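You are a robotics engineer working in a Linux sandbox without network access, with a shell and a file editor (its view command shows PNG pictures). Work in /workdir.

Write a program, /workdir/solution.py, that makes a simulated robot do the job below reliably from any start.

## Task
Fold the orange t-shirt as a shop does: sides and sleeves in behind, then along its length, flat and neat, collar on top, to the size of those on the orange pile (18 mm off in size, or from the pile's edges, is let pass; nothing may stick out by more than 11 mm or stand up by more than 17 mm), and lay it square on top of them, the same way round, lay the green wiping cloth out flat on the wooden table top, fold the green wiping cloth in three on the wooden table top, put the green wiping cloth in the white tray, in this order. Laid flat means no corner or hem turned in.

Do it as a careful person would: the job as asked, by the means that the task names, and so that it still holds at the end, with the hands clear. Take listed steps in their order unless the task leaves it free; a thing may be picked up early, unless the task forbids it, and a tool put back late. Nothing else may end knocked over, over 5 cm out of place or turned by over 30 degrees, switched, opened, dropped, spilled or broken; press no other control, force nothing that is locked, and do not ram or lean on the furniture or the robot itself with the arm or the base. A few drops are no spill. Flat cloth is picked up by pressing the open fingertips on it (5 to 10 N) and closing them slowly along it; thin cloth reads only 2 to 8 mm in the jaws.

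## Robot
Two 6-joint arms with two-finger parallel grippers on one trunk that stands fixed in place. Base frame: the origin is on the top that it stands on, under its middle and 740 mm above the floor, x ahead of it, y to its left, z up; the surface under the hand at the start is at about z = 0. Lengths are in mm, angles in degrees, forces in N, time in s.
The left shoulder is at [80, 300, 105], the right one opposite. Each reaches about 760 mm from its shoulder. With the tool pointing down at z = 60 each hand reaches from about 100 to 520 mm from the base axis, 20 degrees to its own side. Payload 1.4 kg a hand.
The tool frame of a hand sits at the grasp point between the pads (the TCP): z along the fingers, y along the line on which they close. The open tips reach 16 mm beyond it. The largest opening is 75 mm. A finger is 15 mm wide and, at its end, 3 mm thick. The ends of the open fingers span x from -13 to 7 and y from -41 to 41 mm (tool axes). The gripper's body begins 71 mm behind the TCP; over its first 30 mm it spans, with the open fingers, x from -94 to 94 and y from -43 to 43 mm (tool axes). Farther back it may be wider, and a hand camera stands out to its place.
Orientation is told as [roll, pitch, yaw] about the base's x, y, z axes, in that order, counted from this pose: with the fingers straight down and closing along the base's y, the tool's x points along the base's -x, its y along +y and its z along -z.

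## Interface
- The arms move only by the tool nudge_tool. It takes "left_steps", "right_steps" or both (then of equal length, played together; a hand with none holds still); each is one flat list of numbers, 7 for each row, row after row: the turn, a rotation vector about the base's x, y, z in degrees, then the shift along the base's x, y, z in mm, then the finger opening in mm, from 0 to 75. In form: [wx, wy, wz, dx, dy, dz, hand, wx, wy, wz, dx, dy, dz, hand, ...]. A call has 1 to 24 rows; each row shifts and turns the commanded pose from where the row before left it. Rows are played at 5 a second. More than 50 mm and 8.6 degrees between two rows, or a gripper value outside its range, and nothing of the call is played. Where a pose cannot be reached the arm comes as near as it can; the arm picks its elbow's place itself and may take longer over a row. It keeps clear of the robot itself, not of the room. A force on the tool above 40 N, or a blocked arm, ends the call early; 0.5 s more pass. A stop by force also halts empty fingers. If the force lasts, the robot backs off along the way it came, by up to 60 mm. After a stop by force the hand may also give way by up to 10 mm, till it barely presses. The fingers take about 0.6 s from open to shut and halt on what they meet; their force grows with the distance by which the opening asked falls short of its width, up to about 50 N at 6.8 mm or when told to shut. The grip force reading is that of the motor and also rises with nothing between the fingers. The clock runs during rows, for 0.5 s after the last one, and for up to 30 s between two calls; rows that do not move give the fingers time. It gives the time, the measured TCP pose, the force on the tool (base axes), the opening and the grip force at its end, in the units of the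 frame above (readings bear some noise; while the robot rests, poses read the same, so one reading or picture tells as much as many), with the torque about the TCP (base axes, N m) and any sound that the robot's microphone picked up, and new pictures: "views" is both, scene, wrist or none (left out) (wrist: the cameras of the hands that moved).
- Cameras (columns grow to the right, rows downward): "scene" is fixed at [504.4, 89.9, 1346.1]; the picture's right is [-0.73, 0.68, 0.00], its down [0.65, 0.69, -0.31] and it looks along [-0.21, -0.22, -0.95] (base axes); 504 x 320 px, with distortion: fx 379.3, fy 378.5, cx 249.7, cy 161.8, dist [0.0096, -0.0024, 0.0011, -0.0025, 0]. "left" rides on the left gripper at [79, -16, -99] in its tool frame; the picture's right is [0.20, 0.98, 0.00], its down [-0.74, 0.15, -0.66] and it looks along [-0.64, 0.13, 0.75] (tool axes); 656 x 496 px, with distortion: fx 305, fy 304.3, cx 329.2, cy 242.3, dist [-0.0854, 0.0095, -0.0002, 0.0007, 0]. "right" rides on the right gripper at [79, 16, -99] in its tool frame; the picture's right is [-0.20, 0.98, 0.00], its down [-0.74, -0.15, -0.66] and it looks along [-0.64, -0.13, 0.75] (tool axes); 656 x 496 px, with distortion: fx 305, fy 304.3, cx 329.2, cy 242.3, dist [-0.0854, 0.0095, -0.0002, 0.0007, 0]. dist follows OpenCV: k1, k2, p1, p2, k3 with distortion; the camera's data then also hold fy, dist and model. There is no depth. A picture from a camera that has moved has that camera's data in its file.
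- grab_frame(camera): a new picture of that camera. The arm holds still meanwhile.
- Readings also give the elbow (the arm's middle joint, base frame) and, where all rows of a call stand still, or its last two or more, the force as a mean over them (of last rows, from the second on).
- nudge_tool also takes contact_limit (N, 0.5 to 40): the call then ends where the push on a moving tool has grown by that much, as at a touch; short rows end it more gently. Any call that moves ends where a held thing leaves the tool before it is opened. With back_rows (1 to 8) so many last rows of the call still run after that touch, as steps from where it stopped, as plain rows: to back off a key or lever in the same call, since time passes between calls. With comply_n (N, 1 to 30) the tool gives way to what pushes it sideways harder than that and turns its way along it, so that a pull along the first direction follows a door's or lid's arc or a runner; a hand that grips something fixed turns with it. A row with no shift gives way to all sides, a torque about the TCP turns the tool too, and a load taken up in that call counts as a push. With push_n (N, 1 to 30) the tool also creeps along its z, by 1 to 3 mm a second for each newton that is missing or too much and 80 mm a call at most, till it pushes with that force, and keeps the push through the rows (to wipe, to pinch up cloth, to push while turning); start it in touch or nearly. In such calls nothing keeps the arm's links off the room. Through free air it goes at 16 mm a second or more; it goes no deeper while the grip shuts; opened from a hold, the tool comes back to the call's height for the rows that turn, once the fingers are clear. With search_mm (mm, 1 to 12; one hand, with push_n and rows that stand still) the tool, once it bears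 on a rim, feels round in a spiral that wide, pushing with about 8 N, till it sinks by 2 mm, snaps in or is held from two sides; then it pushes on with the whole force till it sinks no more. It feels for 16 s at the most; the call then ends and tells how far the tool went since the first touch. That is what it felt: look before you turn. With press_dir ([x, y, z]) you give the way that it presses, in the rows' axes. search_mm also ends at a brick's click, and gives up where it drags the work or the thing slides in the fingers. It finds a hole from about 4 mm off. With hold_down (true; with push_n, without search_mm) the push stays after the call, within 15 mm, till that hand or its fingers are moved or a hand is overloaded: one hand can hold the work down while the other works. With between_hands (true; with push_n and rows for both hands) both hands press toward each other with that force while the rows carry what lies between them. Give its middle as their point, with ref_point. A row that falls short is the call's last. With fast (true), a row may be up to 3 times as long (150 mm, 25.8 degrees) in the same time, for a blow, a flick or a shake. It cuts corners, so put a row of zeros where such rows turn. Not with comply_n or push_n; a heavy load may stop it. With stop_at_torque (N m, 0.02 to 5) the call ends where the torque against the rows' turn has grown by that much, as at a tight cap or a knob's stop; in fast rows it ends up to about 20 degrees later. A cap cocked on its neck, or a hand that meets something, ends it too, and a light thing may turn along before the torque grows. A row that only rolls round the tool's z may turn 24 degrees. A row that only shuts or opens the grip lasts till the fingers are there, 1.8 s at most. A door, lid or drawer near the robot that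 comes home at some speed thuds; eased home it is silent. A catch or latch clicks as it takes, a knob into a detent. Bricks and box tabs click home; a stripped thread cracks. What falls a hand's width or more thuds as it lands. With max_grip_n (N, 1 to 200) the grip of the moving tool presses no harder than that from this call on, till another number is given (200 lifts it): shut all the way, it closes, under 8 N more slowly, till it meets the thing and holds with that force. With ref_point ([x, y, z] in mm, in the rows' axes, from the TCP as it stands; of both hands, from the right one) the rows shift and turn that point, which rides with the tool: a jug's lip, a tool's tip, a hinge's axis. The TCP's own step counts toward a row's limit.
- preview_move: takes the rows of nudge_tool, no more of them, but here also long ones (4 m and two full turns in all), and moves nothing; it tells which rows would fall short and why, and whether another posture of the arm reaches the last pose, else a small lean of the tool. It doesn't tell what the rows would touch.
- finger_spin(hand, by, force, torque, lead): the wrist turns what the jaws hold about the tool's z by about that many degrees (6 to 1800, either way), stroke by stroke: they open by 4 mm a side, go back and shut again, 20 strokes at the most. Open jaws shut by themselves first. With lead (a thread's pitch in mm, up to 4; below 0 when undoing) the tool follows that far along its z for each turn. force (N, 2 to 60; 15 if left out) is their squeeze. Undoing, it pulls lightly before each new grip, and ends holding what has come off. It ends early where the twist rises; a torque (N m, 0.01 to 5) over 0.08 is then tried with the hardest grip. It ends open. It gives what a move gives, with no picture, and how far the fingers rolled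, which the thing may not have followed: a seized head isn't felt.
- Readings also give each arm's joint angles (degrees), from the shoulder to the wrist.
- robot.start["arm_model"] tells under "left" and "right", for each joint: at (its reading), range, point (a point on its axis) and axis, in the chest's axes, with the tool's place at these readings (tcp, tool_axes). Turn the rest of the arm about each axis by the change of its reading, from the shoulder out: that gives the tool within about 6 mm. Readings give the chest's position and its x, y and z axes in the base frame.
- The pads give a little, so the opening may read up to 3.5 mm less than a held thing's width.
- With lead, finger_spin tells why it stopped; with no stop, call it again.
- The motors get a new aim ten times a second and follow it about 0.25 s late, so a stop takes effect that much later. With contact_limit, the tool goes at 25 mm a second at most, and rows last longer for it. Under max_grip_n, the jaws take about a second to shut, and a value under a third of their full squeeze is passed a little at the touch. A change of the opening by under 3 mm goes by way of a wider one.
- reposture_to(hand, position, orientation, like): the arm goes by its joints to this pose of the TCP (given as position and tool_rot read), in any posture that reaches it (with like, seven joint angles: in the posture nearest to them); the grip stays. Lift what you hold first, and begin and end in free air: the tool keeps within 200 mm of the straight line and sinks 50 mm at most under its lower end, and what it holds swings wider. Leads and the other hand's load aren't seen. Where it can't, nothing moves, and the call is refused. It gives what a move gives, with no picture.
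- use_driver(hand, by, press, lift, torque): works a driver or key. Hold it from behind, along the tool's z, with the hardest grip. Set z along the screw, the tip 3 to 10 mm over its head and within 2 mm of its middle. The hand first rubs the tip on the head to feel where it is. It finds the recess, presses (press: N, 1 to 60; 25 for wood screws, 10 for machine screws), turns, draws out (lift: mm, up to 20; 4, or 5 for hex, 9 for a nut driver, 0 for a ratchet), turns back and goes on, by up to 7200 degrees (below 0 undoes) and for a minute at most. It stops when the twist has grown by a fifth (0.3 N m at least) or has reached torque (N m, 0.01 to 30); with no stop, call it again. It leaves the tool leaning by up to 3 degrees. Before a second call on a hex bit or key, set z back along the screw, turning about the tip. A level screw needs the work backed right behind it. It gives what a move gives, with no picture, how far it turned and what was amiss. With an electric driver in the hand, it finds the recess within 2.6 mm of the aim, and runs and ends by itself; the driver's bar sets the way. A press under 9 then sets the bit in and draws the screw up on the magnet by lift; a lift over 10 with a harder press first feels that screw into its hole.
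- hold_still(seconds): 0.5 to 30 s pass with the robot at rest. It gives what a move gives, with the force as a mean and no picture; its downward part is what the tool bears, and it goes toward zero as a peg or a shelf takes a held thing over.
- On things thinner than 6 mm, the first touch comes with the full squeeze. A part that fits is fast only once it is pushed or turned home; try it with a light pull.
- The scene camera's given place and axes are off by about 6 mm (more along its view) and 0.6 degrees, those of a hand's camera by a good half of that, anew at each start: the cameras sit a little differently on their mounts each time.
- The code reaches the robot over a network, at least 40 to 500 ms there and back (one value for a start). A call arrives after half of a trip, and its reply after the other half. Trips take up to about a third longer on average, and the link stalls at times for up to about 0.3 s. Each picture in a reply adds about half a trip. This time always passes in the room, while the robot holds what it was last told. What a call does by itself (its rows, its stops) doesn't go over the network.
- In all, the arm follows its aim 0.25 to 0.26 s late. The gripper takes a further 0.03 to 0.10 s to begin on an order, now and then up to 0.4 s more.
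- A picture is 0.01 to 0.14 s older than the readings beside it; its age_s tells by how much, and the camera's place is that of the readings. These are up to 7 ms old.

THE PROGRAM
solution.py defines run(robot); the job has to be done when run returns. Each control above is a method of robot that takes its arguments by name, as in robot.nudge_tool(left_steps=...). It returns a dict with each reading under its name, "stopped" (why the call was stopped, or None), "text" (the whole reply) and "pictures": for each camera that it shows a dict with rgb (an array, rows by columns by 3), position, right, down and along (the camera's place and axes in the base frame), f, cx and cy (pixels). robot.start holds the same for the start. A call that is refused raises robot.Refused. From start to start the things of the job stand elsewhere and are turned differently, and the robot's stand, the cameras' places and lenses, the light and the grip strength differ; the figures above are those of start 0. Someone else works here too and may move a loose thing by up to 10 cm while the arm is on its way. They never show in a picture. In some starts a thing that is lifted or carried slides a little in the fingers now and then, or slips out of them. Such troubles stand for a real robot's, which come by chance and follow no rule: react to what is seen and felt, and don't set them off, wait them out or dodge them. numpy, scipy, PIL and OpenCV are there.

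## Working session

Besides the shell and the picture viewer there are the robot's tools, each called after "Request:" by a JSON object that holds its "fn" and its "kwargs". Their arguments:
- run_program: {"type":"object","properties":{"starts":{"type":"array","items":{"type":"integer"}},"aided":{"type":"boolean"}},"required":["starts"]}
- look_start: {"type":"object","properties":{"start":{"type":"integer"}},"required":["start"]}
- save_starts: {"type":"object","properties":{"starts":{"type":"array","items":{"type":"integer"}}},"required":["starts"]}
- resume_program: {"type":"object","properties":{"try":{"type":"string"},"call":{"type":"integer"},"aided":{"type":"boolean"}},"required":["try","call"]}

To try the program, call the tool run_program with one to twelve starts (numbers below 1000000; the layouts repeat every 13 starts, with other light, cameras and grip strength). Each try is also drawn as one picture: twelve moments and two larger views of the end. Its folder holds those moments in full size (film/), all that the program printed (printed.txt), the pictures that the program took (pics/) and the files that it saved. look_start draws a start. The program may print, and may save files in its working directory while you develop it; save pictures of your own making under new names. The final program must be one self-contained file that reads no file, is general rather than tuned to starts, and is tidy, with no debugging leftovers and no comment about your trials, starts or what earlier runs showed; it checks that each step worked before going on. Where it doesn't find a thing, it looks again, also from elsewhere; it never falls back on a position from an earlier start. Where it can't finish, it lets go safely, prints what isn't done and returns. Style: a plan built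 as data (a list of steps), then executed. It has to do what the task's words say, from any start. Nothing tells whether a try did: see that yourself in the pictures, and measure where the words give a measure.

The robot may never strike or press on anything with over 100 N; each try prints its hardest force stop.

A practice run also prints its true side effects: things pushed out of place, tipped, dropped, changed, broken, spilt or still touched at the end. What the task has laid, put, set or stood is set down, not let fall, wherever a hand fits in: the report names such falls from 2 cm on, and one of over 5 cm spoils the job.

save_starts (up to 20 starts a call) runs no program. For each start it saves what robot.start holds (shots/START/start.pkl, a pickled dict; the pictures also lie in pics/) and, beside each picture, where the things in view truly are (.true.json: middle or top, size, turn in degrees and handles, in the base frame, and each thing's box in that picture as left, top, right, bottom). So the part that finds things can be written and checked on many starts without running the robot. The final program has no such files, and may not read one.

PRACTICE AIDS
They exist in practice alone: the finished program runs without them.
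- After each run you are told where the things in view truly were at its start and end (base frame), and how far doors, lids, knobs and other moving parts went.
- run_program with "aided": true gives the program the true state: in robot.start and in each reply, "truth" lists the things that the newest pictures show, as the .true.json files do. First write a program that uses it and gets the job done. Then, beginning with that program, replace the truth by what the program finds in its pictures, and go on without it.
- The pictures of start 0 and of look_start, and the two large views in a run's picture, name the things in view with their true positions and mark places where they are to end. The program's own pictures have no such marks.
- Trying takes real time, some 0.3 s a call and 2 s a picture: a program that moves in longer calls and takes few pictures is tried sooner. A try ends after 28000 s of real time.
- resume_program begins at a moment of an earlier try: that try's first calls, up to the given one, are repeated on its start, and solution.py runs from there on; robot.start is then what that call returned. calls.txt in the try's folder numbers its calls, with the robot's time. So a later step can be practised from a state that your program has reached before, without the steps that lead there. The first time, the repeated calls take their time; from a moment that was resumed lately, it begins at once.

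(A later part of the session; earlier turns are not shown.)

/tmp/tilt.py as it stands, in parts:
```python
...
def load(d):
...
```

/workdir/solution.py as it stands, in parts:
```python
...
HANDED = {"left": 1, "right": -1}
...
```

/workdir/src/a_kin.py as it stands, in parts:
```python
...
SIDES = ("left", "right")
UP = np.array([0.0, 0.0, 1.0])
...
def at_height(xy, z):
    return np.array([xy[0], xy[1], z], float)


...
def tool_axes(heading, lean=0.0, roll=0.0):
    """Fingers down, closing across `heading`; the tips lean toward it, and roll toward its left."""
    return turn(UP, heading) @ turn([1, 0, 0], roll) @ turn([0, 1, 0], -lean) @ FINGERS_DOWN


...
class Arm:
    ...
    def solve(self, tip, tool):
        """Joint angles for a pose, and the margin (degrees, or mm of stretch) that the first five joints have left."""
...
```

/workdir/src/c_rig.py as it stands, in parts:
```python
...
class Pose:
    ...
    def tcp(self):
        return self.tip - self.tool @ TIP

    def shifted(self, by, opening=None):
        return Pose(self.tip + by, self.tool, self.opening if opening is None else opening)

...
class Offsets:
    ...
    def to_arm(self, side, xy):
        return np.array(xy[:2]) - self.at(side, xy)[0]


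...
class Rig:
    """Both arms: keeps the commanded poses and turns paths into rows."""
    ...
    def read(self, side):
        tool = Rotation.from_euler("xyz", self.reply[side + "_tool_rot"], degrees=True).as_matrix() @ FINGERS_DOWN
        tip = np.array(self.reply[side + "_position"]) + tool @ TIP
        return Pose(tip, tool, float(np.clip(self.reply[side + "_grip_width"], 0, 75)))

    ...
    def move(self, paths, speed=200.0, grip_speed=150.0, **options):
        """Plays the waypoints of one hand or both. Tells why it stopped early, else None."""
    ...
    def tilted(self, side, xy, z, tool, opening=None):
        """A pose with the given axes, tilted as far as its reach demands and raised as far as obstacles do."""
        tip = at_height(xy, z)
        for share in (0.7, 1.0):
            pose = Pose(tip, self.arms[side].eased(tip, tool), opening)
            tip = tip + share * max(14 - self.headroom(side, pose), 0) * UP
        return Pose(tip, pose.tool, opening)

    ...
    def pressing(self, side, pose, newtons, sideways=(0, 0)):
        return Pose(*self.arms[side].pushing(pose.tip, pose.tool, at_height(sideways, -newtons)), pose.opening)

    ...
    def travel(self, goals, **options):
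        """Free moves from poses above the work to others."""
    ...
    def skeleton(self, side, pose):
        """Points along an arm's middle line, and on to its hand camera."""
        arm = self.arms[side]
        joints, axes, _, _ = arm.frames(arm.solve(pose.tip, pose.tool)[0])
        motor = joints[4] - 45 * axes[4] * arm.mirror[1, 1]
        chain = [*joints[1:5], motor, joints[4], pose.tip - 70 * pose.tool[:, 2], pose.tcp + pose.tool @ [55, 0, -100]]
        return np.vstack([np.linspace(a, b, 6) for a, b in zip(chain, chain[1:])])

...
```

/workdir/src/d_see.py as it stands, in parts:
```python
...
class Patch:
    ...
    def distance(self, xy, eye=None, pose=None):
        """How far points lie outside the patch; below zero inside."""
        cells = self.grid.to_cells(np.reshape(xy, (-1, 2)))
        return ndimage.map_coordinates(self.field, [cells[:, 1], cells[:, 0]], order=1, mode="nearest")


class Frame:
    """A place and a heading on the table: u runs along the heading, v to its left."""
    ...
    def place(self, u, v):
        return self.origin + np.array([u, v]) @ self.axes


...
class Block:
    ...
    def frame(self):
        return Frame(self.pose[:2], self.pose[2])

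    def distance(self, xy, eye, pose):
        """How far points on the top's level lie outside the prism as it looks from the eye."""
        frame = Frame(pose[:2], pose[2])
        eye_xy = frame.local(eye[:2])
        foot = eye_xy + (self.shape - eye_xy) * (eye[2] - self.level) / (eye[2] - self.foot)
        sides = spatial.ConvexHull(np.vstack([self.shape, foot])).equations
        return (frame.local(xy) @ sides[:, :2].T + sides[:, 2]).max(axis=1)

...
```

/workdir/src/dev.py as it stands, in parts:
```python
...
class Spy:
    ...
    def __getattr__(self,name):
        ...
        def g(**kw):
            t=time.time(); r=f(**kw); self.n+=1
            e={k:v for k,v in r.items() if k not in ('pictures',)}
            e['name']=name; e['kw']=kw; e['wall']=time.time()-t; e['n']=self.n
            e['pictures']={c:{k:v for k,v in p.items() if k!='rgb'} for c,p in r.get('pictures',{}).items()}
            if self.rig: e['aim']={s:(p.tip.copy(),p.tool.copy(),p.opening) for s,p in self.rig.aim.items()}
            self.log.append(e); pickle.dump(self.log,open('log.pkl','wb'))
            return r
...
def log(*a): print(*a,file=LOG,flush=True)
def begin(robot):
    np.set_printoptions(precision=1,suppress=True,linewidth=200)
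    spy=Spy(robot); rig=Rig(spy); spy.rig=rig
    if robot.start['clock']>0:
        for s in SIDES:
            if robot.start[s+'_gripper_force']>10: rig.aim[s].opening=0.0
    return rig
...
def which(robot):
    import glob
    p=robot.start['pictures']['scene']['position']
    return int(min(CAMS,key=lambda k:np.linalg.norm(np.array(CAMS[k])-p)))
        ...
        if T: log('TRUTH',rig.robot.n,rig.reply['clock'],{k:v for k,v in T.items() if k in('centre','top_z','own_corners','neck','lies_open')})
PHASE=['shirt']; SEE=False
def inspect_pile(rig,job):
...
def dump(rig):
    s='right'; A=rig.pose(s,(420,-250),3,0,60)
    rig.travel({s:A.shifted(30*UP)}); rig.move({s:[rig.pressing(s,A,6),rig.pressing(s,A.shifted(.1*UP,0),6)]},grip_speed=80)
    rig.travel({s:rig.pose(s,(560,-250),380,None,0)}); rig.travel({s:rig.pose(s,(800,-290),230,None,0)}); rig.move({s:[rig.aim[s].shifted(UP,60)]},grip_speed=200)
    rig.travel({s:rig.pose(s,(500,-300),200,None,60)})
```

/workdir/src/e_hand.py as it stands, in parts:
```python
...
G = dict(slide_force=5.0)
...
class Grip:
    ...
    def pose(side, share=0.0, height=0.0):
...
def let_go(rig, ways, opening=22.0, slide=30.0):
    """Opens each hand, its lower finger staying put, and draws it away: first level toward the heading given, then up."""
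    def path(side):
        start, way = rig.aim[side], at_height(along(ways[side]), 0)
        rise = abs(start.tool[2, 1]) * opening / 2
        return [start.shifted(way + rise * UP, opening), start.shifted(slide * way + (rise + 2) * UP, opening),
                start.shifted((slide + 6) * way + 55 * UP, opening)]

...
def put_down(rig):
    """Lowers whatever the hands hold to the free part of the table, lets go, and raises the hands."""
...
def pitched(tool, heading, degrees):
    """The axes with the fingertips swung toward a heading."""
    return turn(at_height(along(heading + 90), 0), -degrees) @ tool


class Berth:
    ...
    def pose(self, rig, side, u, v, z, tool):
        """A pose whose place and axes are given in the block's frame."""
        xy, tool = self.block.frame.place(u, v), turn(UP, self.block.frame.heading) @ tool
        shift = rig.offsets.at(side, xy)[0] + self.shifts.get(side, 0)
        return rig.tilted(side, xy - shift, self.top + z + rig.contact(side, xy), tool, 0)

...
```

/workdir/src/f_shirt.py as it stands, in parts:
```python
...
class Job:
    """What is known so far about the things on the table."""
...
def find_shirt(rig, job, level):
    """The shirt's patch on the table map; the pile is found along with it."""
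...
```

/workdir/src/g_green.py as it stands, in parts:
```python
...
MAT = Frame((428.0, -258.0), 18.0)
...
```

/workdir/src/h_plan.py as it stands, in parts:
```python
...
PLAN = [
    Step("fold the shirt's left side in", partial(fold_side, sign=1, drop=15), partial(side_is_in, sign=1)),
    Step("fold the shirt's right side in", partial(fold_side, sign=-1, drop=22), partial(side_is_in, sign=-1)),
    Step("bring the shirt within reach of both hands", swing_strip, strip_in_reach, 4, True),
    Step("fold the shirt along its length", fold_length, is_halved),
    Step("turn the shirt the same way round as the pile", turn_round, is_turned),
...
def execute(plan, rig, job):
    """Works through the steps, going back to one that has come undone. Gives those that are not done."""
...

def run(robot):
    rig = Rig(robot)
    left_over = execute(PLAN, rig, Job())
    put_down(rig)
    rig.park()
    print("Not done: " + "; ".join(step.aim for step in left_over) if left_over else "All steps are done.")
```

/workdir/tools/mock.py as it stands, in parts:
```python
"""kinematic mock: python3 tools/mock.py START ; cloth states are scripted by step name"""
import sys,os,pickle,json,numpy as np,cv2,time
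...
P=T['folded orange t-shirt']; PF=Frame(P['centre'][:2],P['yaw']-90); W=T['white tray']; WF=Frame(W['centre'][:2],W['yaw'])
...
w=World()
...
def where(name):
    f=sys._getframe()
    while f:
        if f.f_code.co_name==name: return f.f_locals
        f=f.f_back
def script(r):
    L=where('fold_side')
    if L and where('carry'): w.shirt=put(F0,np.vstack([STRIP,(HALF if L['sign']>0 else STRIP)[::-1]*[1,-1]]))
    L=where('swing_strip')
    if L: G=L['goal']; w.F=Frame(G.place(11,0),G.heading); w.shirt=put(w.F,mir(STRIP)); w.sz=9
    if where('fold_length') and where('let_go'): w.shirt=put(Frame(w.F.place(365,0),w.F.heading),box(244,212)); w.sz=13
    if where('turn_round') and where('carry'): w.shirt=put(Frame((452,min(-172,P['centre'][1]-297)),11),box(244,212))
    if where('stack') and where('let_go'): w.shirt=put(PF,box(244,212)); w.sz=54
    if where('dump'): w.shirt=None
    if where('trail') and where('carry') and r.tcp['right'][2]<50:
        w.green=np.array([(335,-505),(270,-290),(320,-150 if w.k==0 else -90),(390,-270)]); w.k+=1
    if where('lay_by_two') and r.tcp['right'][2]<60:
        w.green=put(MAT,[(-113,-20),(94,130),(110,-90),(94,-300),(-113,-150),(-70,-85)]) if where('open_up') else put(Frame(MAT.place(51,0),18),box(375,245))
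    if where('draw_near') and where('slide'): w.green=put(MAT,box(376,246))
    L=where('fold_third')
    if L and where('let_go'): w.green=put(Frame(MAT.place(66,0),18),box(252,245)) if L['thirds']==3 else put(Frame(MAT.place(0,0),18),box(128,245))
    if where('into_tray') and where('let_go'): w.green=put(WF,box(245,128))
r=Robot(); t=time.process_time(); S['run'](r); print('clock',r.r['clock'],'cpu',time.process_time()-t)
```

```bash
cd /workdir; python - <<'E'
p='src/dev.py'; t=open(p).read()
t=t.replace("            t=time.time(); r=f(**kw); self.n+=1\n","            if PHASE[0]=='green' and time.time()-self.t0>BUDGET[0]: raise TimeUp()\n            t=time.time(); r=f(**kw); self.n+=1\n")
t=t.replace("PHASE=['shirt']; SEE=False","PHASE=['shirt']; SEE=False; BUDGET=[1e9]\nclass TimeUp(Exception): pass")
t+='''def untray(rig,job):
    s='left'; A=rig.pose(s,rig.offsets.to_arm(s,job.tray.frame.place(20,-40)),8,0,60)
    rig.travel({s:A.shifted(60*UP)}); rig.move({s:[rig.pressing(s,A,6),rig.pressing(s,A.shifted(.1*UP,0),6)]},grip_speed=80)
    rig.travel({s:rig.pose(s,A.tip[:2]+[40,0],330,None,0)}); rig.travel({s:rig.pose(s,(330,-200),300,None,0)}); rig.move({s:[rig.pose(s,(330,-200),40,None,0)]})
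    let_go(rig,{s:90}); job.tray=None; job.green_at=MAT.origin
def vary(plan,name,**kw):
    return [s._replace(act=partial(s.act,**kw)) if getattr(s.act,'func',s.act).__name__==name else s for s in plan]
def seeing(act):
    def f(*a,**k):
        global SEE
        SEE=True
        try: return act(*a,**k)
        finally: SEE=False
    f.__name__=getattr(act,'func',act).__name__; return f
def greens(rig,job,plan,variants=({},)):
    PHASE[0]='green'; base=dict(G)
    try:
        for k in range(20):
            G.update(base); G.update(variants[k%len(variants)]); log('ROUND',k,variants[k%len(variants)])
            left=execute(plan,rig,job); log('LEFT',[s.aim for s in left],'wall',round(time.time()-rig.robot.t0)); put_down(rig)
            if os.path.exists('/tmp/mock/log.txt') and os.getcwd()=='/tmp/mock': break
            if job.tray is not None: untray(rig,job)
    except TimeUp: log('TIMEUP')
'''
open(p,'w').write(t)
open('src/e14.py','w').write('''
def run(robot):
    global SEE
    rig=begin(robot); n=which(robot); job=Job(); BUDGET[0]=1500
    V={0:dict(),1:dict(kinds=('side','diag')),2:dict(twist=-35),4:dict(kinds=('diag','diag')),5:dict(kinds=('side','skew'),twist=-5),7:dict(pitch=30),
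       10:dict(kinds=('side','diag'),scoop=18),12:dict(twist=-35,scoop=38)}
    W={3:{},6:dict(bite=4,inset=15,roll=45,drop=10),8:dict(bite=12,inset=18,speed=400),9:dict(roll=20,drop=18,pitch=25)}
    if n in V:
        if n in (4,12): G['slide_force']=7.5
        plan=vary(PLAN,'stack',**V[n]); log('VARIANT',V[n]); plan[5]=plan[5]._replace(act=seeing(plan[5].act),tries=1)
        left=execute(plan[:6],rig,job); log('LEFT',[s.aim for s in left],'wall',round(time.time()-rig.robot.t0)); put_down(rig)
        if left and not job.stacked: return
    else:
        find_shirt(rig,job,3); dump(rig); SEE=n in (3,6)
    greens(rig,job,PLAN[6:],[W.get(n,{})])
''')
p='tools/mock.py'; t=open(p).read()
t=t.replace("if where('turn_round') and where('carry')","if where('turn_round') and where('slide')").replace("min(-172,P['centre'][1]-297)","min(-180,P['centre'][1]-315)")
a=t.index("    if where('trail')"); b=t.index("    if where('into_tray')")
t=t[:a]+'''    if where('trail') and where('carry') and r.tcp['right'][2]<50:
        w.green=np.array([(275,-595),(230,-380),(310,-250 if w.k==0 else -175),(350,-370)]); w.k+=1
    L=where('lay_by_two')
    if L and r.tcp['right'][2]<60 and where('follow') and 'heights' in L:
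        w.green=put(MAT,[(-93,-20),(114,130),(130,-90),(114,-300),(-93,-150),(-50,-85)]) if where('open_up') else put(Frame(MAT.place(60,0),18),box(340,245)) if L['way']>0 else put(MAT,box(376,246))
        if L['way']>0 and not where('open_up'):
            w.b=getattr(w,'b',0)+1
            if w.b==1: w.green=put(Frame(MAT.place(60,0),18),[(-170,-60),(-170,122),(185,122),(185,-122),(-100,-122)])
    if where('fold_in_three') and where('let_go'): w.green=put(Frame(MAT.place(-123,0),18),box(128,245))
'''+t[b:]
open(p,'w').write(t)
E
tools/build.sh a_kin.py b_cam.py c_rig.py d_see.py e_hand.py f_shirt.py g_green.py h_plan.py dev.py e14.py; for s in 2 3; do python tools/mock.py $s; grep -E '!!|STEP|SETBACK|LEFT|^lay|^pair|^block|^jaws' /tmp/mock/log.txt | cut -c1-200; done
```

```text
built
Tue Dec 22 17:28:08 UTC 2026
clock 276.59999999999985 cpu 14.686938549
STEP fold the shirt's left side in call 2 t 1.9000000000000001
STEP fold the shirt's right side in call 17 t 20.8
STEP bring the shirt within reach of both hands call 32 t 39.5
STEP fold the shirt along its length call 36 t 47.8
jaws {'left': array([37.5, 81.8]), 'right': array([ 38. , -82.3])} 0.11526428108050624
STEP turn the shirt the same way round as the pile call 53 t 66.60000000000001
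STEP lay the shirt on the pile call 58 t 82.60000000000001
block [572.3 213.    3.7] [568.1 215.2   3.4] []
jaws {'left': array([98.6, 93.4]), 'right': array([100.2, -92.7])} hang 225
LEFT [] wall 7
STEP lay the green cloth out flat call 97 t 121.89999999999996
lay 1 flips False slant -22 {'left': (-19, 22), 'right': (-54, 22)}
pair [([491.0, -94.0], 1.0), ([348.0, -306.0], 0.99)] 2.41 neat False leads False True
lay 1 flips True slant -52 {'left': (4, 104), 'right': (-61, -11)}
   !! {'gap': 42}
   !! {'gap': 46}
   !! {'gap': 40}
STEP lay the green cloth out flat call 145 t 194.6999999999999
pair [([622.0, -69.0], 1.0), ([697.0, -296.0], 1.0)] 2.97 neat False leads True False
pair [([622.0, -69.0], 1.0), ([289.0, -178.0], 0.98)] 2.18 neat False leads False False
pair [([289.0, -178.0], 0.98), ([430.0, -386.0], 0.0)] 1.15 neat False leads False True
lay 1 flips True slant 18 {'left': (-71, -1), 'right': (-48, -24)}
   !! {'gap': 89}
   !! {'gap': 93}
   !! {'gap': 84}
STEP lay the green cloth out flat call 158 t 215.4999999999999
pair [([289.0, -178.0], 1.0), ([362.0, -407.0], 1.0)] 3.34 neat True leads False True
lay -1 flips False slant 0 {'left': (-71, -1), 'right': (-69, -3)}
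   !! {'gap': 85}
   !! {'gap': 58}
STEP fold the green cloth in three call 171 t 235.69999999999987
STEP put the green cloth in the tray call 184 t 251.09999999999985
block [258.3 221.5  19.2] [251.2 219.5  18.8] []
jaws {'left': array([-36.6, 108.3]), 'right': array([ -41.7, -106.6])} hang 107
LEFT [] wall 13
clock 172.6 cpu 6.794811322999999
STEP lay the green cloth out flat call 10 t 13.4
lay 1 flips False slant -22 {'left': (-19, 22), 'right': (-54, 22)}
pair [([492.0, -98.0], 1.0), ([350.0, -304.0], 0.45)] 2.05 neat False leads False True
lay 1 flips True slant -52 {'left': (4, 104), 'right': (-68, -4)}
   !! {'gap': 42}
   !! {'gap': 48}
   !! {'gap': 42}
STEP lay the green cloth out flat call 68 t 86.60000000000004
pair [([622.0, -71.0], 0.79), ([697.0, -296.0], 0.98)] 2.67 neat False leads True False
pair [([622.0, -71.0], 0.79), ([289.0, -180.0], 1.0)] 1.99 neat False leads False False
pair [([289.0, -180.0], 1.0), ([341.0, -346.0], 0.0)] 0.91 neat False leads False True
   !! {'gap': 117}
lay 1 flips True slant 3 {'left': (-78, 6), 'right': (-67, -5)}
   !! {'gap': 106}
   !! {'gap': 77}
   !! {'gap': 80}
   !! {'gap': 83}
   !! {'gap': 86}
   !! {'gap': 81, 'pileleft': 55}
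   !! {'pileleft': 67}
STEP lay the green cloth out flat call 89 t 111.70000000000003
pair [([289.0, -180.0], 0.8), ([364.0, -405.0], 0.99)] 3.1 neat True leads False True
lay -1 flips False slant 0 {'left': (-71, -1), 'right': (-69, -3)}
   !! {'gap': 83}
   !! {'gap': 57}
STEP fold the green cloth in three call 109 t 131.9
   !! {'pileleft': 52}
STEP put the green cloth in the tray call 126 t 147.09999999999997
block [240.9 225.7  -0. ] [237.4 226.1  -0.3] []
jaws {'left': array([-36.3, 107.4]), 'right': array([ -42.7, -106.8])} hang 109
LEFT [] wall 7
```

```bash
cd /workdir; cat > /tmp/g1.py <<'E'
import pickle,numpy as np
for f in 'a_kin b_cam c_rig d_see e_hand f_shirt'.split(): exec(open(f'/workdir/src/{f}.py').read())
np.set_printoptions(precision=1,suppress=True,linewidth=200)
class R: start=pickle.load(open('/workdir/shots/0/start.pkl','rb'))
rig=Rig(R)
for h,nl in ((18,(209,-199)),(18,(245,-190)),(10,(235,-150)),(10,(260,-150)),(4,(255,-125)),(4,(280,-125)),(-3,(280,-100))):
    F=Frame(nl,h); out=[]
    for ang,lean in ((0,35),(25,35),(45,35),(0,22)):
        P={}
        for side,v in (('left',-12),('right',-235)):
            sg=HANDED[side]; d=h-sg*ang
            P[side]=rig.tilted(side,F.place(15,v),15,pitched(tool_axes(d-90),d,lean),0)
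        g=spatial.distance.cdist(*[rig.skeleton(s,P[s]) for s in SIDES]).min()
        q,m=rig.arms['right'].solve(P['right'].tip,P['right'].tool)
        out.append(f'a{ang} l{lean}: gap{g:.0f} rm{m:.0f} rj6 {q[5]:.0f}')
    b=rig.arms['left'].base
    print(h,nl,' | '.join(out),'fold',F.place(252,-18).round(),round(np.linalg.norm(F.place(252,-18)-b[:2])),'start',F.place(448,-12).round(),round(np.linalg.norm(at_height(F.place(448,-12),385)-b)-20))
E
python /tmp/g1.py
```

```text
18 (209, -199) a0 l35: gap80 rm37 rj6 24 | a25 l35: gap71 rm40 rj6 -3 | a45 l35: gap100 rm26 rj6 -22 | a0 l22: gap110 rm44 rj6 30 fold [ 454. -138.] 589 start [639. -72.] 723
18 (245, -190) a0 l35: gap109 rm39 rj6 33 | a25 l35: gap99 rm44 rj6 4 | a45 l35: gap124 rm28 rj6 -16 | a0 l22: gap140 rm48 rj6 36 fold [ 490. -129.] 608 start [675. -63.] 747
10 (235, -150) a0 l35: gap110 rm25 rj6 40 | a25 l35: gap125 rm39 rj6 11 | a45 l35: gap165 rm37 rj6 -9 | a0 l22: gap118 rm34 rj6 45 fold [ 486. -124.] 601 start [678. -84.] 760
10 (260, -150) a0 l35: gap119 rm28 rj6 45 | a25 l35: gap142 rm42 rj6 16 | a45 l35: gap177 rm38 rj6 -5 | a0 l22: gap124 rm38 rj6 48 fold [ 511. -124.] 619 start [703. -84.] 780
4 (255, -125) a0 l35: gap104 rm19 rj6 51 | a25 l35: gap165 rm32 rj6 21 | a45 l35: gap206 rm43 rj6 -0 | a0 l22: gap105 rm29 rj6 55 fold [ 508. -125.] 618 start [ 703. -106.] 790
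4 (280, -125) a0 l35: gap105 rm22 rj6 56 | a25 l35: gap181 rm35 rj6 26 | a45 l35: gap219 rm45 rj6 4 | a0 l22: gap105 rm33 rj6 59 fold [ 533. -125.] 636 start [ 728. -106.] 810
-3 (280, -100) a0 l35: gap107 rm14 rj6 66 | a25 l35: gap184 rm24 rj6 34 | a45 l35: gap251 rm35 rj6 12 | a0 l22: gap108 rm25 rj6 69 fold [ 531. -131.] 638 start [ 727. -135.] 824
```

```bash
cd /workdir; wc -l src/*.py; cat src/g_green.py
```

```text
   164 src/a_kin.py
    61 src/b_cam.py
   224 src/c_rig.py
   279 src/d_see.py
   101 src/dev.py
    21 src/e10.py
    24 src/e11.py
    74 src/e12.py
    15 src/e13.py
    15 src/e14.py
    56 src/e2.py
    40 src/e3.py
    40 src/e4.py
    69 src/e5.py
    47 src/e6.py
    12 src/e7.py
    67 src/e8.py
    15 src/e9.py
   308 src/e_hand.py
   263 src/f_shirt.py
   342 src/g_green.py
    64 src/h_plan.py
    90 src/x1.py
   101 src/x2.py
  2492 total


# --------------------------------------------------------- the green cloth

CLOTH_LONG, CLOTH_SHORT = 378.0, 247.0
CLOTH_AREA = CLOTH_LONG * CLOTH_SHORT
MAT = Frame((428.0, -258.0), 18.0)
MAT_NEAR = -187.0
TRAY_OUTLINE = ((90, 155), (-90, 155))
TRAY_RIM = 25.0
G.update(inset=16.0, bite=8.0, outside=24.0, force=7.0, lead=2.5, thickness=1.5, scoop=6.0, drop=12.0, opening=24.0, slide=25.0,
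         roll=35.0, pitch=45.0, speed=260.0, drag=70.0, fold_drop=14.0, arc=85.0, fold_roll=25.0, fold_bite=18.0)


class Tip:
    """A convex point of an outline; `square` says from 0 to 1 how much it looks like one of the cloth's own corners."""

    def __init__(self, xy, normal, angle=90.0, square=1.0):
        self.xy, self.normal, self.angle, self.square = xy, normal, angle, square


def tips_of(patch):
    ring = ndimage.gaussian_filter1d(patch.outline, 1.2, axis=0, mode="wrap")
    run = np.r_[0, np.cumsum(np.linalg.norm(np.diff(ring, axis=0), axis=1))]

    def at(offset):
        return np.column_stack([np.interp(run + offset, run, ring[:, k], period=run[-1] + 2) for k in (0, 1)])

    def angle(a, b):
        return np.degrees(np.arccos(np.clip((a * b).sum(1) / np.linalg.norm(a, axis=1) / np.linalg.norm(b, axis=1), -1, 1)))

    near, wide = angle(at(22) - ring, at(-22) - ring), angle(at(50) - at(10), at(-50) - at(-10))
    sharp = np.where(patch.distance((at(22) + at(-22)) / 2) < 0, near, 180)
    middle = (at(40) + at(-40)) / 2
    tips = []
    for k in np.nonzero((sharp < 145) & (sharp == ndimage.minimum_filter1d(sharp, 25, mode="wrap")))[0]:
        square = math.exp(-(max(wide[k] - 92, 0) / 20) ** 2 - (max(85 - wide[k], 0) / 50) ** 2 - (max(near[k] - 106, 0) / 10) ** 2)
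        tips.append(Tip(ring[k], heading_of(ring[k] - middle[k]), near[k], square))
    return tips


def green_in(picture):
    found = picture.patches("green", CLOTH_Z, 4000)
    return found[0] if found else None


def find_green(rig, job):
    """Looks at the green cloth with the right arm swung away from it."""
    def parking():
        return PARKED_AHEAD if job.green_at is None or job.green_at[1] < -470 else PARKED

    for _ in range(2):
        used = parking()
        cloth = seek(rig, green_in, "the green cloth", used)
        job.green_at = cloth.centre
        if parking() is used:
            break
    return cloth


def tip_grips(rig, side, tip, layers=1, line=None):
    """The pinches on a tip that the arm can make, as (cost, grip, the arm's skeleton), cheapest first.

    `line` is the heading from the right hand to the left one; pinches that close across it are preferred.
    """
    arm, found = rig.arms[side], []
    start = tip.xy - G["inset"] * along(tip.normal)
    radial = arm.outward(start)
    if side == "left" and np.linalg.norm(start - rig.arms["right"].base[:2]) < 150:
        return found
    for heading in radial + np.arange(-112.5, 113, 7.5):
        skew = wrap(heading + 90 - tip.normal, 180)
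        grip = Grip(start, tip.normal + skew, G["bite"] + 5 * (layers - 1), heading, at_tip(tip.xy, tip.normal, G["inset"]),
                    G["outside"], G["thickness"] * layers, G["scoop"] + 2 * layers, force=G["force"], lead=G["lead"])
        jaws = rig.offsets.to_arm(side, grip.jaws)
        if abs(skew) > 50 or np.linalg.norm(jaws - arm.base[:2]) < 140 + 50 * max(math.cos(math.radians(heading - radial)), 0):
            continue
        tool, room = pinching_tool(rig, side, grip, [0])
        if room > 5:
            cost = abs(skew) if line is None else 0.4 * abs(skew) + 0.6 * min(abs(wrap(heading - line - 180)), 110)
            cost += 0.7 * math.degrees(math.acos(min(-tool[2, 2], 1))) + 0.05 * abs(heading - radial)
            found.append((cost, grip, rig.skeleton(side, Pose(at_height(jaws, 20), tool))))
    return sorted(found, key=lambda choice: choice[0])


def pair_grips(choices):
    """The cheapest of both hands' choices that keep the arms apart; None if there are none."""
    for left, right in sorted(((a, b) for a in choices["left"] for b in choices["right"]), key=lambda pair: pair[0][0] + pair[1][0]):
        if spatial.distance.cdist(left[2], right[2]).min() > 118:
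            return {"left": left[1], "right": right[1]}
    return None


class Edge:
    """The line between two tips of the cloth, with how much it looks like one of the cloth's own edges that the hands can take."""

    def __init__(self, cloth, left, right):
        self.tips = {"left": left, "right": right}
        self.line, span = heading_of(left.xy - right.xy), np.linalg.norm(left.xy - right.xy)
        ahead = Frame(right.xy, self.line - 90).local(cloth.outline)[:, 0]
        self.leads = ahead.max() < -ahead.min()
        overhang, hollow = min(ahead.max(), -ahead.min()), cloth.distance(np.linspace(left.xy, right.xy, 9)[2:-1]).max()
        short, long = (math.exp(-((span - side + 10) / 28) ** 2) for side in (CLOTH_SHORT, CLOTH_LONG))
        self.neat = not self.leads and min(left.square, right.square, short) > 0.5 and cloth.area > 0.7 * CLOTH_AREA
        slant = wrap(self.line - 90 - MAT.heading)
        self.worth = left.square + right.square + max(short, 0.7 * long) - overhang / 60 - hollow / 60 - abs(slant) / 400 + 0.4 * self.neat
        if not (-112 < slant < 85 and 150 < span < 400):
            self.worth = -math.inf

    def grips(self, rig, side):
        return tip_grips(rig, side, self.tips[side], 1 + (self.tips[side].square < 0.3), self.line)


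def best_edge(rig, cloth, held=None):
    """The most promising edge and the grips on its ends, one of which the left hand may hold already; else None."""
    tips = tips_of(cloth)
    lefts = [Tip(held.jaws + 18 * along(held.normal), held.normal)] if held else tips
    for edge in sorted((Edge(cloth, a, b) for a in lefts for b in tips if a is not b), key=lambda edge: -edge.worth)[:5]:
        if edge.worth > 0.7:
            left = [(0, held, rig.skeleton("left", rig.aim["left"]))] if held else edge.grips(rig, "left")
            grips = left and pair_grips({"left": left, "right": edge.grips(rig, "right")})
            log("pair", [(t.xy.round().tolist(), round(t.square, 2)) for t in edge.tips.values()], round(edge.worth, 2), "neat", edge.neat, "leads", edge.leads, bool(grips))  #dev
            if grips:
                return edge, grips
    return None


def lay_by_two(rig, grips, way, flips):
    """Lifts the cloth between both hands, draws it taut, and lays it out along the mat, away from the robot or, with way -1, toward it.

    Where the cloth `flips` over, or the fingers cannot lean with it, they turn till they close across it.
    """
    starts = {side: rig.aim[side].tip[:2] for side in SIDES}
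    across, centre = starts["left"] - starts["right"], (starts["left"] + starts["right"]) / 2
    slant, width = wrap(heading_of(across) - 90 - MAT.heading), np.linalg.norm(across)
    spins, headings = {}, {}
    for side, grip in grips.items():
        relative = wrap(grip.heading - MAT.heading - slant)
        spins[side] = (90 * np.sign(relative - 8) - relative) * (flips or way < 0) - slant
        grip.heading = rig.arms[side].outward(starts[side]) + wrap(grip.heading - rig.arms[side].outward(starts[side]))
    log("lay", way, "flips", flips, "slant", round(slant), {s: (round(g.heading), round(spins[s])) for s, g in grips.items()})  #dev

    def poses(centre, z, width, pitch, share=1.0):
        frame, goals = Frame(centre, MAT.heading + slant * (1 - share)), {}
        for side, sign in HANDED.items():
            xy = frame.place(0, sign * width / 2)
            radial = rig.arms[side].outward(xy)
            headings[side] = np.clip(grips[side].heading + spins[side] * share, radial - 102, radial + 102)
            pitch_here = min(pitch, max(np.linalg.norm(xy - rig.arms[side].base[:2]) - 130, 0) / 3.5)
            goals[side] = rig.tilted(side, xy, z, pitched(tool_axes(headings[side]), frame.heading, pitch_here), 0)
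        return goals

    def follow(rows, speed):
        carry(rig, {side: [row[side] for row in rows] for side in SIDES}, speed=speed)

    def course(width):
        """How far the cloth hangs down from hands that far apart, and where they begin and end to lay it."""
        depth = float(np.interp(width, (265, 305), (CLOTH_LONG - 15, CLOTH_SHORT - 15)))
        ends = (MAT_NEAR - 45, depth - 122) if way > 0 else (MAT_NEAR + 15 + depth + G["drag"], MAT_NEAR + 15)
        return depth, *(rig.offsets.to_arm("right", MAT.place(u, 114 - width / 2)) for u in ends)

    pitch = G["pitch"] if way > 0 else G["roll"]
    depth, first, last = course(width)
    follow([poses(centre + (first - centre) * ease(t), 25 + depth * min(1, 1.4 * t) ** 0.8, width, pitch * t, ease(t))
            for t in np.linspace(0, 1, 9)[1:]], 320)
    for _ in range(10):
        width += 16
        follow([poses(course(width)[1], depth + 25, width, pitch)], 150)
        reached = np.linalg.norm(rig.read("left").tip - rig.read("right").tip)
        log("taut", round(width), round(reached))  #dev
        if width - reached > 19 or reached > 420:
            break
    width = reached + 8
    depth, first, last = course(width)
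    floor = G["drop"] + rig.contact("left", last)
    heights = np.interp(np.linspace(0, 1, 11), (0, 0.3, 1), (depth + 20, depth - 45, floor))
    follow([poses(first + (last - first) * t, z, width, pitch) for t, z in zip(np.linspace(0, 1, 11), heights)], G["speed"])
    snap(rig, "laid") if SEE else None; [wrist(rig, s, "glaid") for s in SIDES if SEE and way < 0]  #dev
    for side, grip in grips.items():
        grip.heading, grip.normal = headings[side], MAT.heading + 90 * HANDED[side]
        grip.edge = rig.read(side).tip[:2] + rig.offsets.at(side, last)[0] + grip.bite * along(grip.normal)


def trail(rig, grip):
    """The right hand hangs the cloth from its grip and trails it over the table. Gives the cloth, its tail end and their length."""
    length = math.hypot(CLOTH_LONG, CLOTH_SHORT)
    first, last = np.array([325.0, 20.0]), np.array([275.0, -595.0])
    carry(rig, {"right": [rig.pose("right", grip.pose.tip[:2], 120, grip.heading, 0)]}, speed=300)
    stop = rig.travel({"right": rig.pose("right", (grip.pose.tip[:2] + [420, -220]) / 2, length - 60, None, 0)})
    stop = stop or rig.travel({"right": rig.pose("right", first, length, None, 0)})
    check(stop is None, stop)
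    carry(rig, {"right": [rig.pose("right", first + (last - first) * t, 16 + (length - 16) * (1 - t) ** 1.1, None, 0)
                          for t in np.linspace(0, 1, 9)[1:]]}, speed=320)
    grip.heading = rig.arms["right"].outward(last)
    grip.normal = grip.heading - 90
    kite = green_in(rig.look("scene"))
    check(kite is not None, "the trailed cloth is not in sight")
    head = rig.read("right").tip[:2] + rig.offsets.at("right", last)[0]
    end = kite.outline[np.argmax(np.linalg.norm(kite.outline - head, axis=1))]
    behind = kite.points[np.linalg.norm(kite.points - end, axis=1) < 55].mean(axis=0)
    log("tail", end, round(np.linalg.norm(end - head)))  #dev
    return kite, Tip(end, heading_of(end - behind)), np.linalg.norm(end - head)


def take_heap(rig, cloth):
    """The right hand takes the sharpest tip of a heap, or else its middle."""
    choices = [(tip, *options[0]) for tip in tips_of(cloth) if tip.xy[1] > -700
               for options in [tip_grips(rig, "right", tip, 3)] if options]
    if choices:
        grip = min(choices, key=lambda c: c[0].angle - 0.25 * np.linalg.norm(c[0].xy - cloth.centre) + 0.1 * c[1])[2]
        close_on(rig, cloth, {"right": grip}, False)
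        if rig.read("right").opening > HELD:
            return grip
        let_go(rig, {"right": grip.normal}, 22, 8)
    middle = cloth.points[np.argmin(cloth.distance(cloth.points))]
    heading = rig.arms["right"].outward(middle)
    grip = Grip(middle, heading + 90, 25, heading, lambda points: None, outside=25, thickness=0, force=G["force"], lead=G["lead"])
    pinch(rig, cloth, {"right": grip}, False)
    return grip


def take_tail(rig, side, kite, tail):
    options = tip_grips(rig, side, tail, 2)
    check(options, "the green cloth's tail is out of reach")
    pinch(rig, kite, {side: options[0][1]}, False)
    return options[0][1]


def open_up(rig, cloth):
    """Gets hold of the ends of an edge.

    The tail of the trailed cloth is a corner; trailed from there, its tail is the opposite corner. Laid out from both of
    these, the cloth shows its other two.
    """
    grip = take_heap(rig, cloth)
    for enough in (385, 360, 0):
        kite, tail, length = trail(rig, grip)
        if length > enough:
            break
        let_go(rig, {"right": -90})
        grip = take_tail(rig, "right", kite, tail)
    held = take_tail(rig, "left", kite, tail)
    lay_by_two(rig, {"left": held, "right": grip}, 1, False)
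    let_go(rig, {"right": -90}, 40, 10)
    rig.park({"right": PARKED["right"]})
    cloth = green_in(rig.look("scene"))
    found = cloth and best_edge(rig, cloth, held)
    check(found, "the green cloth shows no corner next to the one in the hand")
    pinch(rig, cloth, {"right": found[1]["right"]}, False)
    return found


def lay_flat(rig, job):
    """Hangs the cloth from the ends of an edge and draws it out on the mat.

    Laid away from the robot, its near corners come out whole; laid toward the robot from these, all of them do.
    """
    cloth = find_green(rig, job)
    log("green", cloth.centre, round(cloth.area / CLOTH_AREA, 2), [(t.xy.round().tolist(), round(t.angle), round(t.square, 2)) for t in tips_of(cloth)])  #dev
    found = best_edge(rig, cloth) if cloth.area > G.get("least_area", 0.4) * CLOTH_AREA else None
    job.green_at = MAT.origin
    if found:
        pinch(rig, cloth, found[1], False)
    edge, grips = found or open_up(rig, cloth)
    way = -1 if edge.neat else 1
    lay_by_two(rig, grips, way, not edge.leads and not edge.neat)
    let_go(rig, {side: MAT.heading + (50 * sign if way > 0 else 180) for side, sign in HANDED.items()}, G["opening"], G["slide"])


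def lies_in_thirds(rig, job, thirds):
    """Whether the cloth lies on the mat as an oblong of its full width and so many thirds of its length, with whole corners."""
    cloth = find_green(rig, job)
    frame, length, width = box_frame(cloth, MAT.heading)
    gaps = cloth.distance([frame.place(u * length / 2, v * width / 2) for u in (-1, 1) for v in (-1, 1)])
    near, aside = MAT.local(frame.place(-length / 2, 0))
    log("thirds", thirds, round(near), round(aside), round(frame.heading), round(length), round(width), round(cloth.area / length / width, 3), gaps)  #dev
    slack = 11 if thirds == 3 else 22
    return (abs(length - CLOTH_LONG * thirds / 3) < slack + 3 and abs(width - CLOTH_SHORT) < slack + 2 and gaps.max() < slack
            and cloth.area > (1 - slack / 200) * length * width
            and abs(near - MAT_NEAR - 30) < 65 and abs(aside) < 60 and abs(frame.heading - MAT.heading) < 20)


def fold_in_three(rig, job):
    """Both hands take the side edges a third from the far end and lay them on the near end; the far third trails on top."""
    cloth = find_green(rig, job)
    frame, length, width = box_frame(cloth, MAT.heading)
    line, grips = length / 6, {}
    for side, sign in HANDED.items():
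        edge = frame.place(line, sign * side_of(cloth, frame, line, sign))
        grips[side] = Grip(edge, frame.heading + 90 * sign, G["fold_bite"], frame.heading, outside=12, thickness=G["thickness"],
                           scoop=G["scoop"] + 4, force=G["force"], lead=G["lead"])
    pinch(rig, cloth, grips)
    ends = {side: rig.offsets.to_arm(side, frame.place(9 - length / 2, frame.local(grip.jaws)[1] + 4 * HANDED[side]))
            for side, grip in grips.items()}

    def pose(side, t):
        xy = grips[side].pose.tip[:2] + (ends[side] - grips[side].pose.tip[:2]) * ease(t) + 4 * math.sin(math.pi * t) * HANDED[side] * frame.axes[1]
        z = rig.contact(side, xy) + 8 + (G["fold_drop"] - 8) * t + G["arc"] * math.sin(math.pi * t)
        return rig.tilted(side, xy, z, held_tool(side, frame.heading, 0, 10 + (G["fold_roll"] - 10) * t), 0)

    carry(rig, {side: [pose(side, t) for t in np.linspace(0, 1, 13)[1:]] for side in SIDES}, speed=150)
    settle(rig, {side: pose(side, 1) for side in SIDES})
    let_go(rig, {side: frame.heading + 90 * sign for side, sign in HANDED.items()}, 22, 25)
    [wrist(rig, s, "ffreed") for s in SIDES]  #dev


def find_tray(rig):
    tray, xy = Block("white", TRAY_OUTLINE, 0.0, TRAY_RIM), TABLE.points()
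    within = (xy[..., 0] > 90) & (xy[..., 1] < 440) & (np.linalg.norm(xy - rig.arms["left"].base[:2], axis=2) < 600)

    def tray_in(picture):
        white = picture.mapped(picture.score["white"] > 0, 20)
        if tray.search(white & within, picture.mapped(picture.wood, 20) & ~white, np.arange(-44, 45, 4)) < 0.35:
            return None
        align(tray, [Sighting(picture, "white")])
        return tray

    return seek(rig, tray_in, "the tray")


def into_tray(rig, job):
    """Both hands lift the folded cloth by its near corners and draw it out in the tray."""
    job.tray, cloth = find_tray(rig), find_green(rig, job)
    frame, length, _ = box_frame(cloth, MAT.heading)
    berth = Berth(job.tray, 4.0, TRAY_RIM + 4)
    berth.survey(rig)
    grips = {side: corner_grip(cloth, frame, -length / 2, side, -1, 26, bite=22, outside=12, thickness=4, scoop=15,
                               force=G["force"], lead=G["lead"], least=2.0) for side in SIDES}
    pinch(rig, cloth, grips)
    hand_over(rig, grips, frame, length, berth, 12, 14, pitch=28)
    let_go(rig, {side: job.tray.frame.heading + 90 * sign for side, sign in HANDED.items()}, 22, 8)
    inspect_tray(rig, job)  #dev


def is_in_tray(rig, job):
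    """Whether the green cloth lies wholly inside the tray's rim, about as large as when it was folded."""
    if job.tray is None:
        return False
    cloth = seek(rig, green_in, "the green cloth", PARKED_RIGHT)
    beyond = (np.abs(job.tray.frame.local(cloth.outline)) - [job.tray.length / 2, job.tray.width / 2]).max()
    log("beyond the tray", round(beyond), round(3 * cloth.area / CLOTH_AREA, 2))  #dev
    return beyond < 8 and cloth.area < 0.45 * CLOTH_AREA
```

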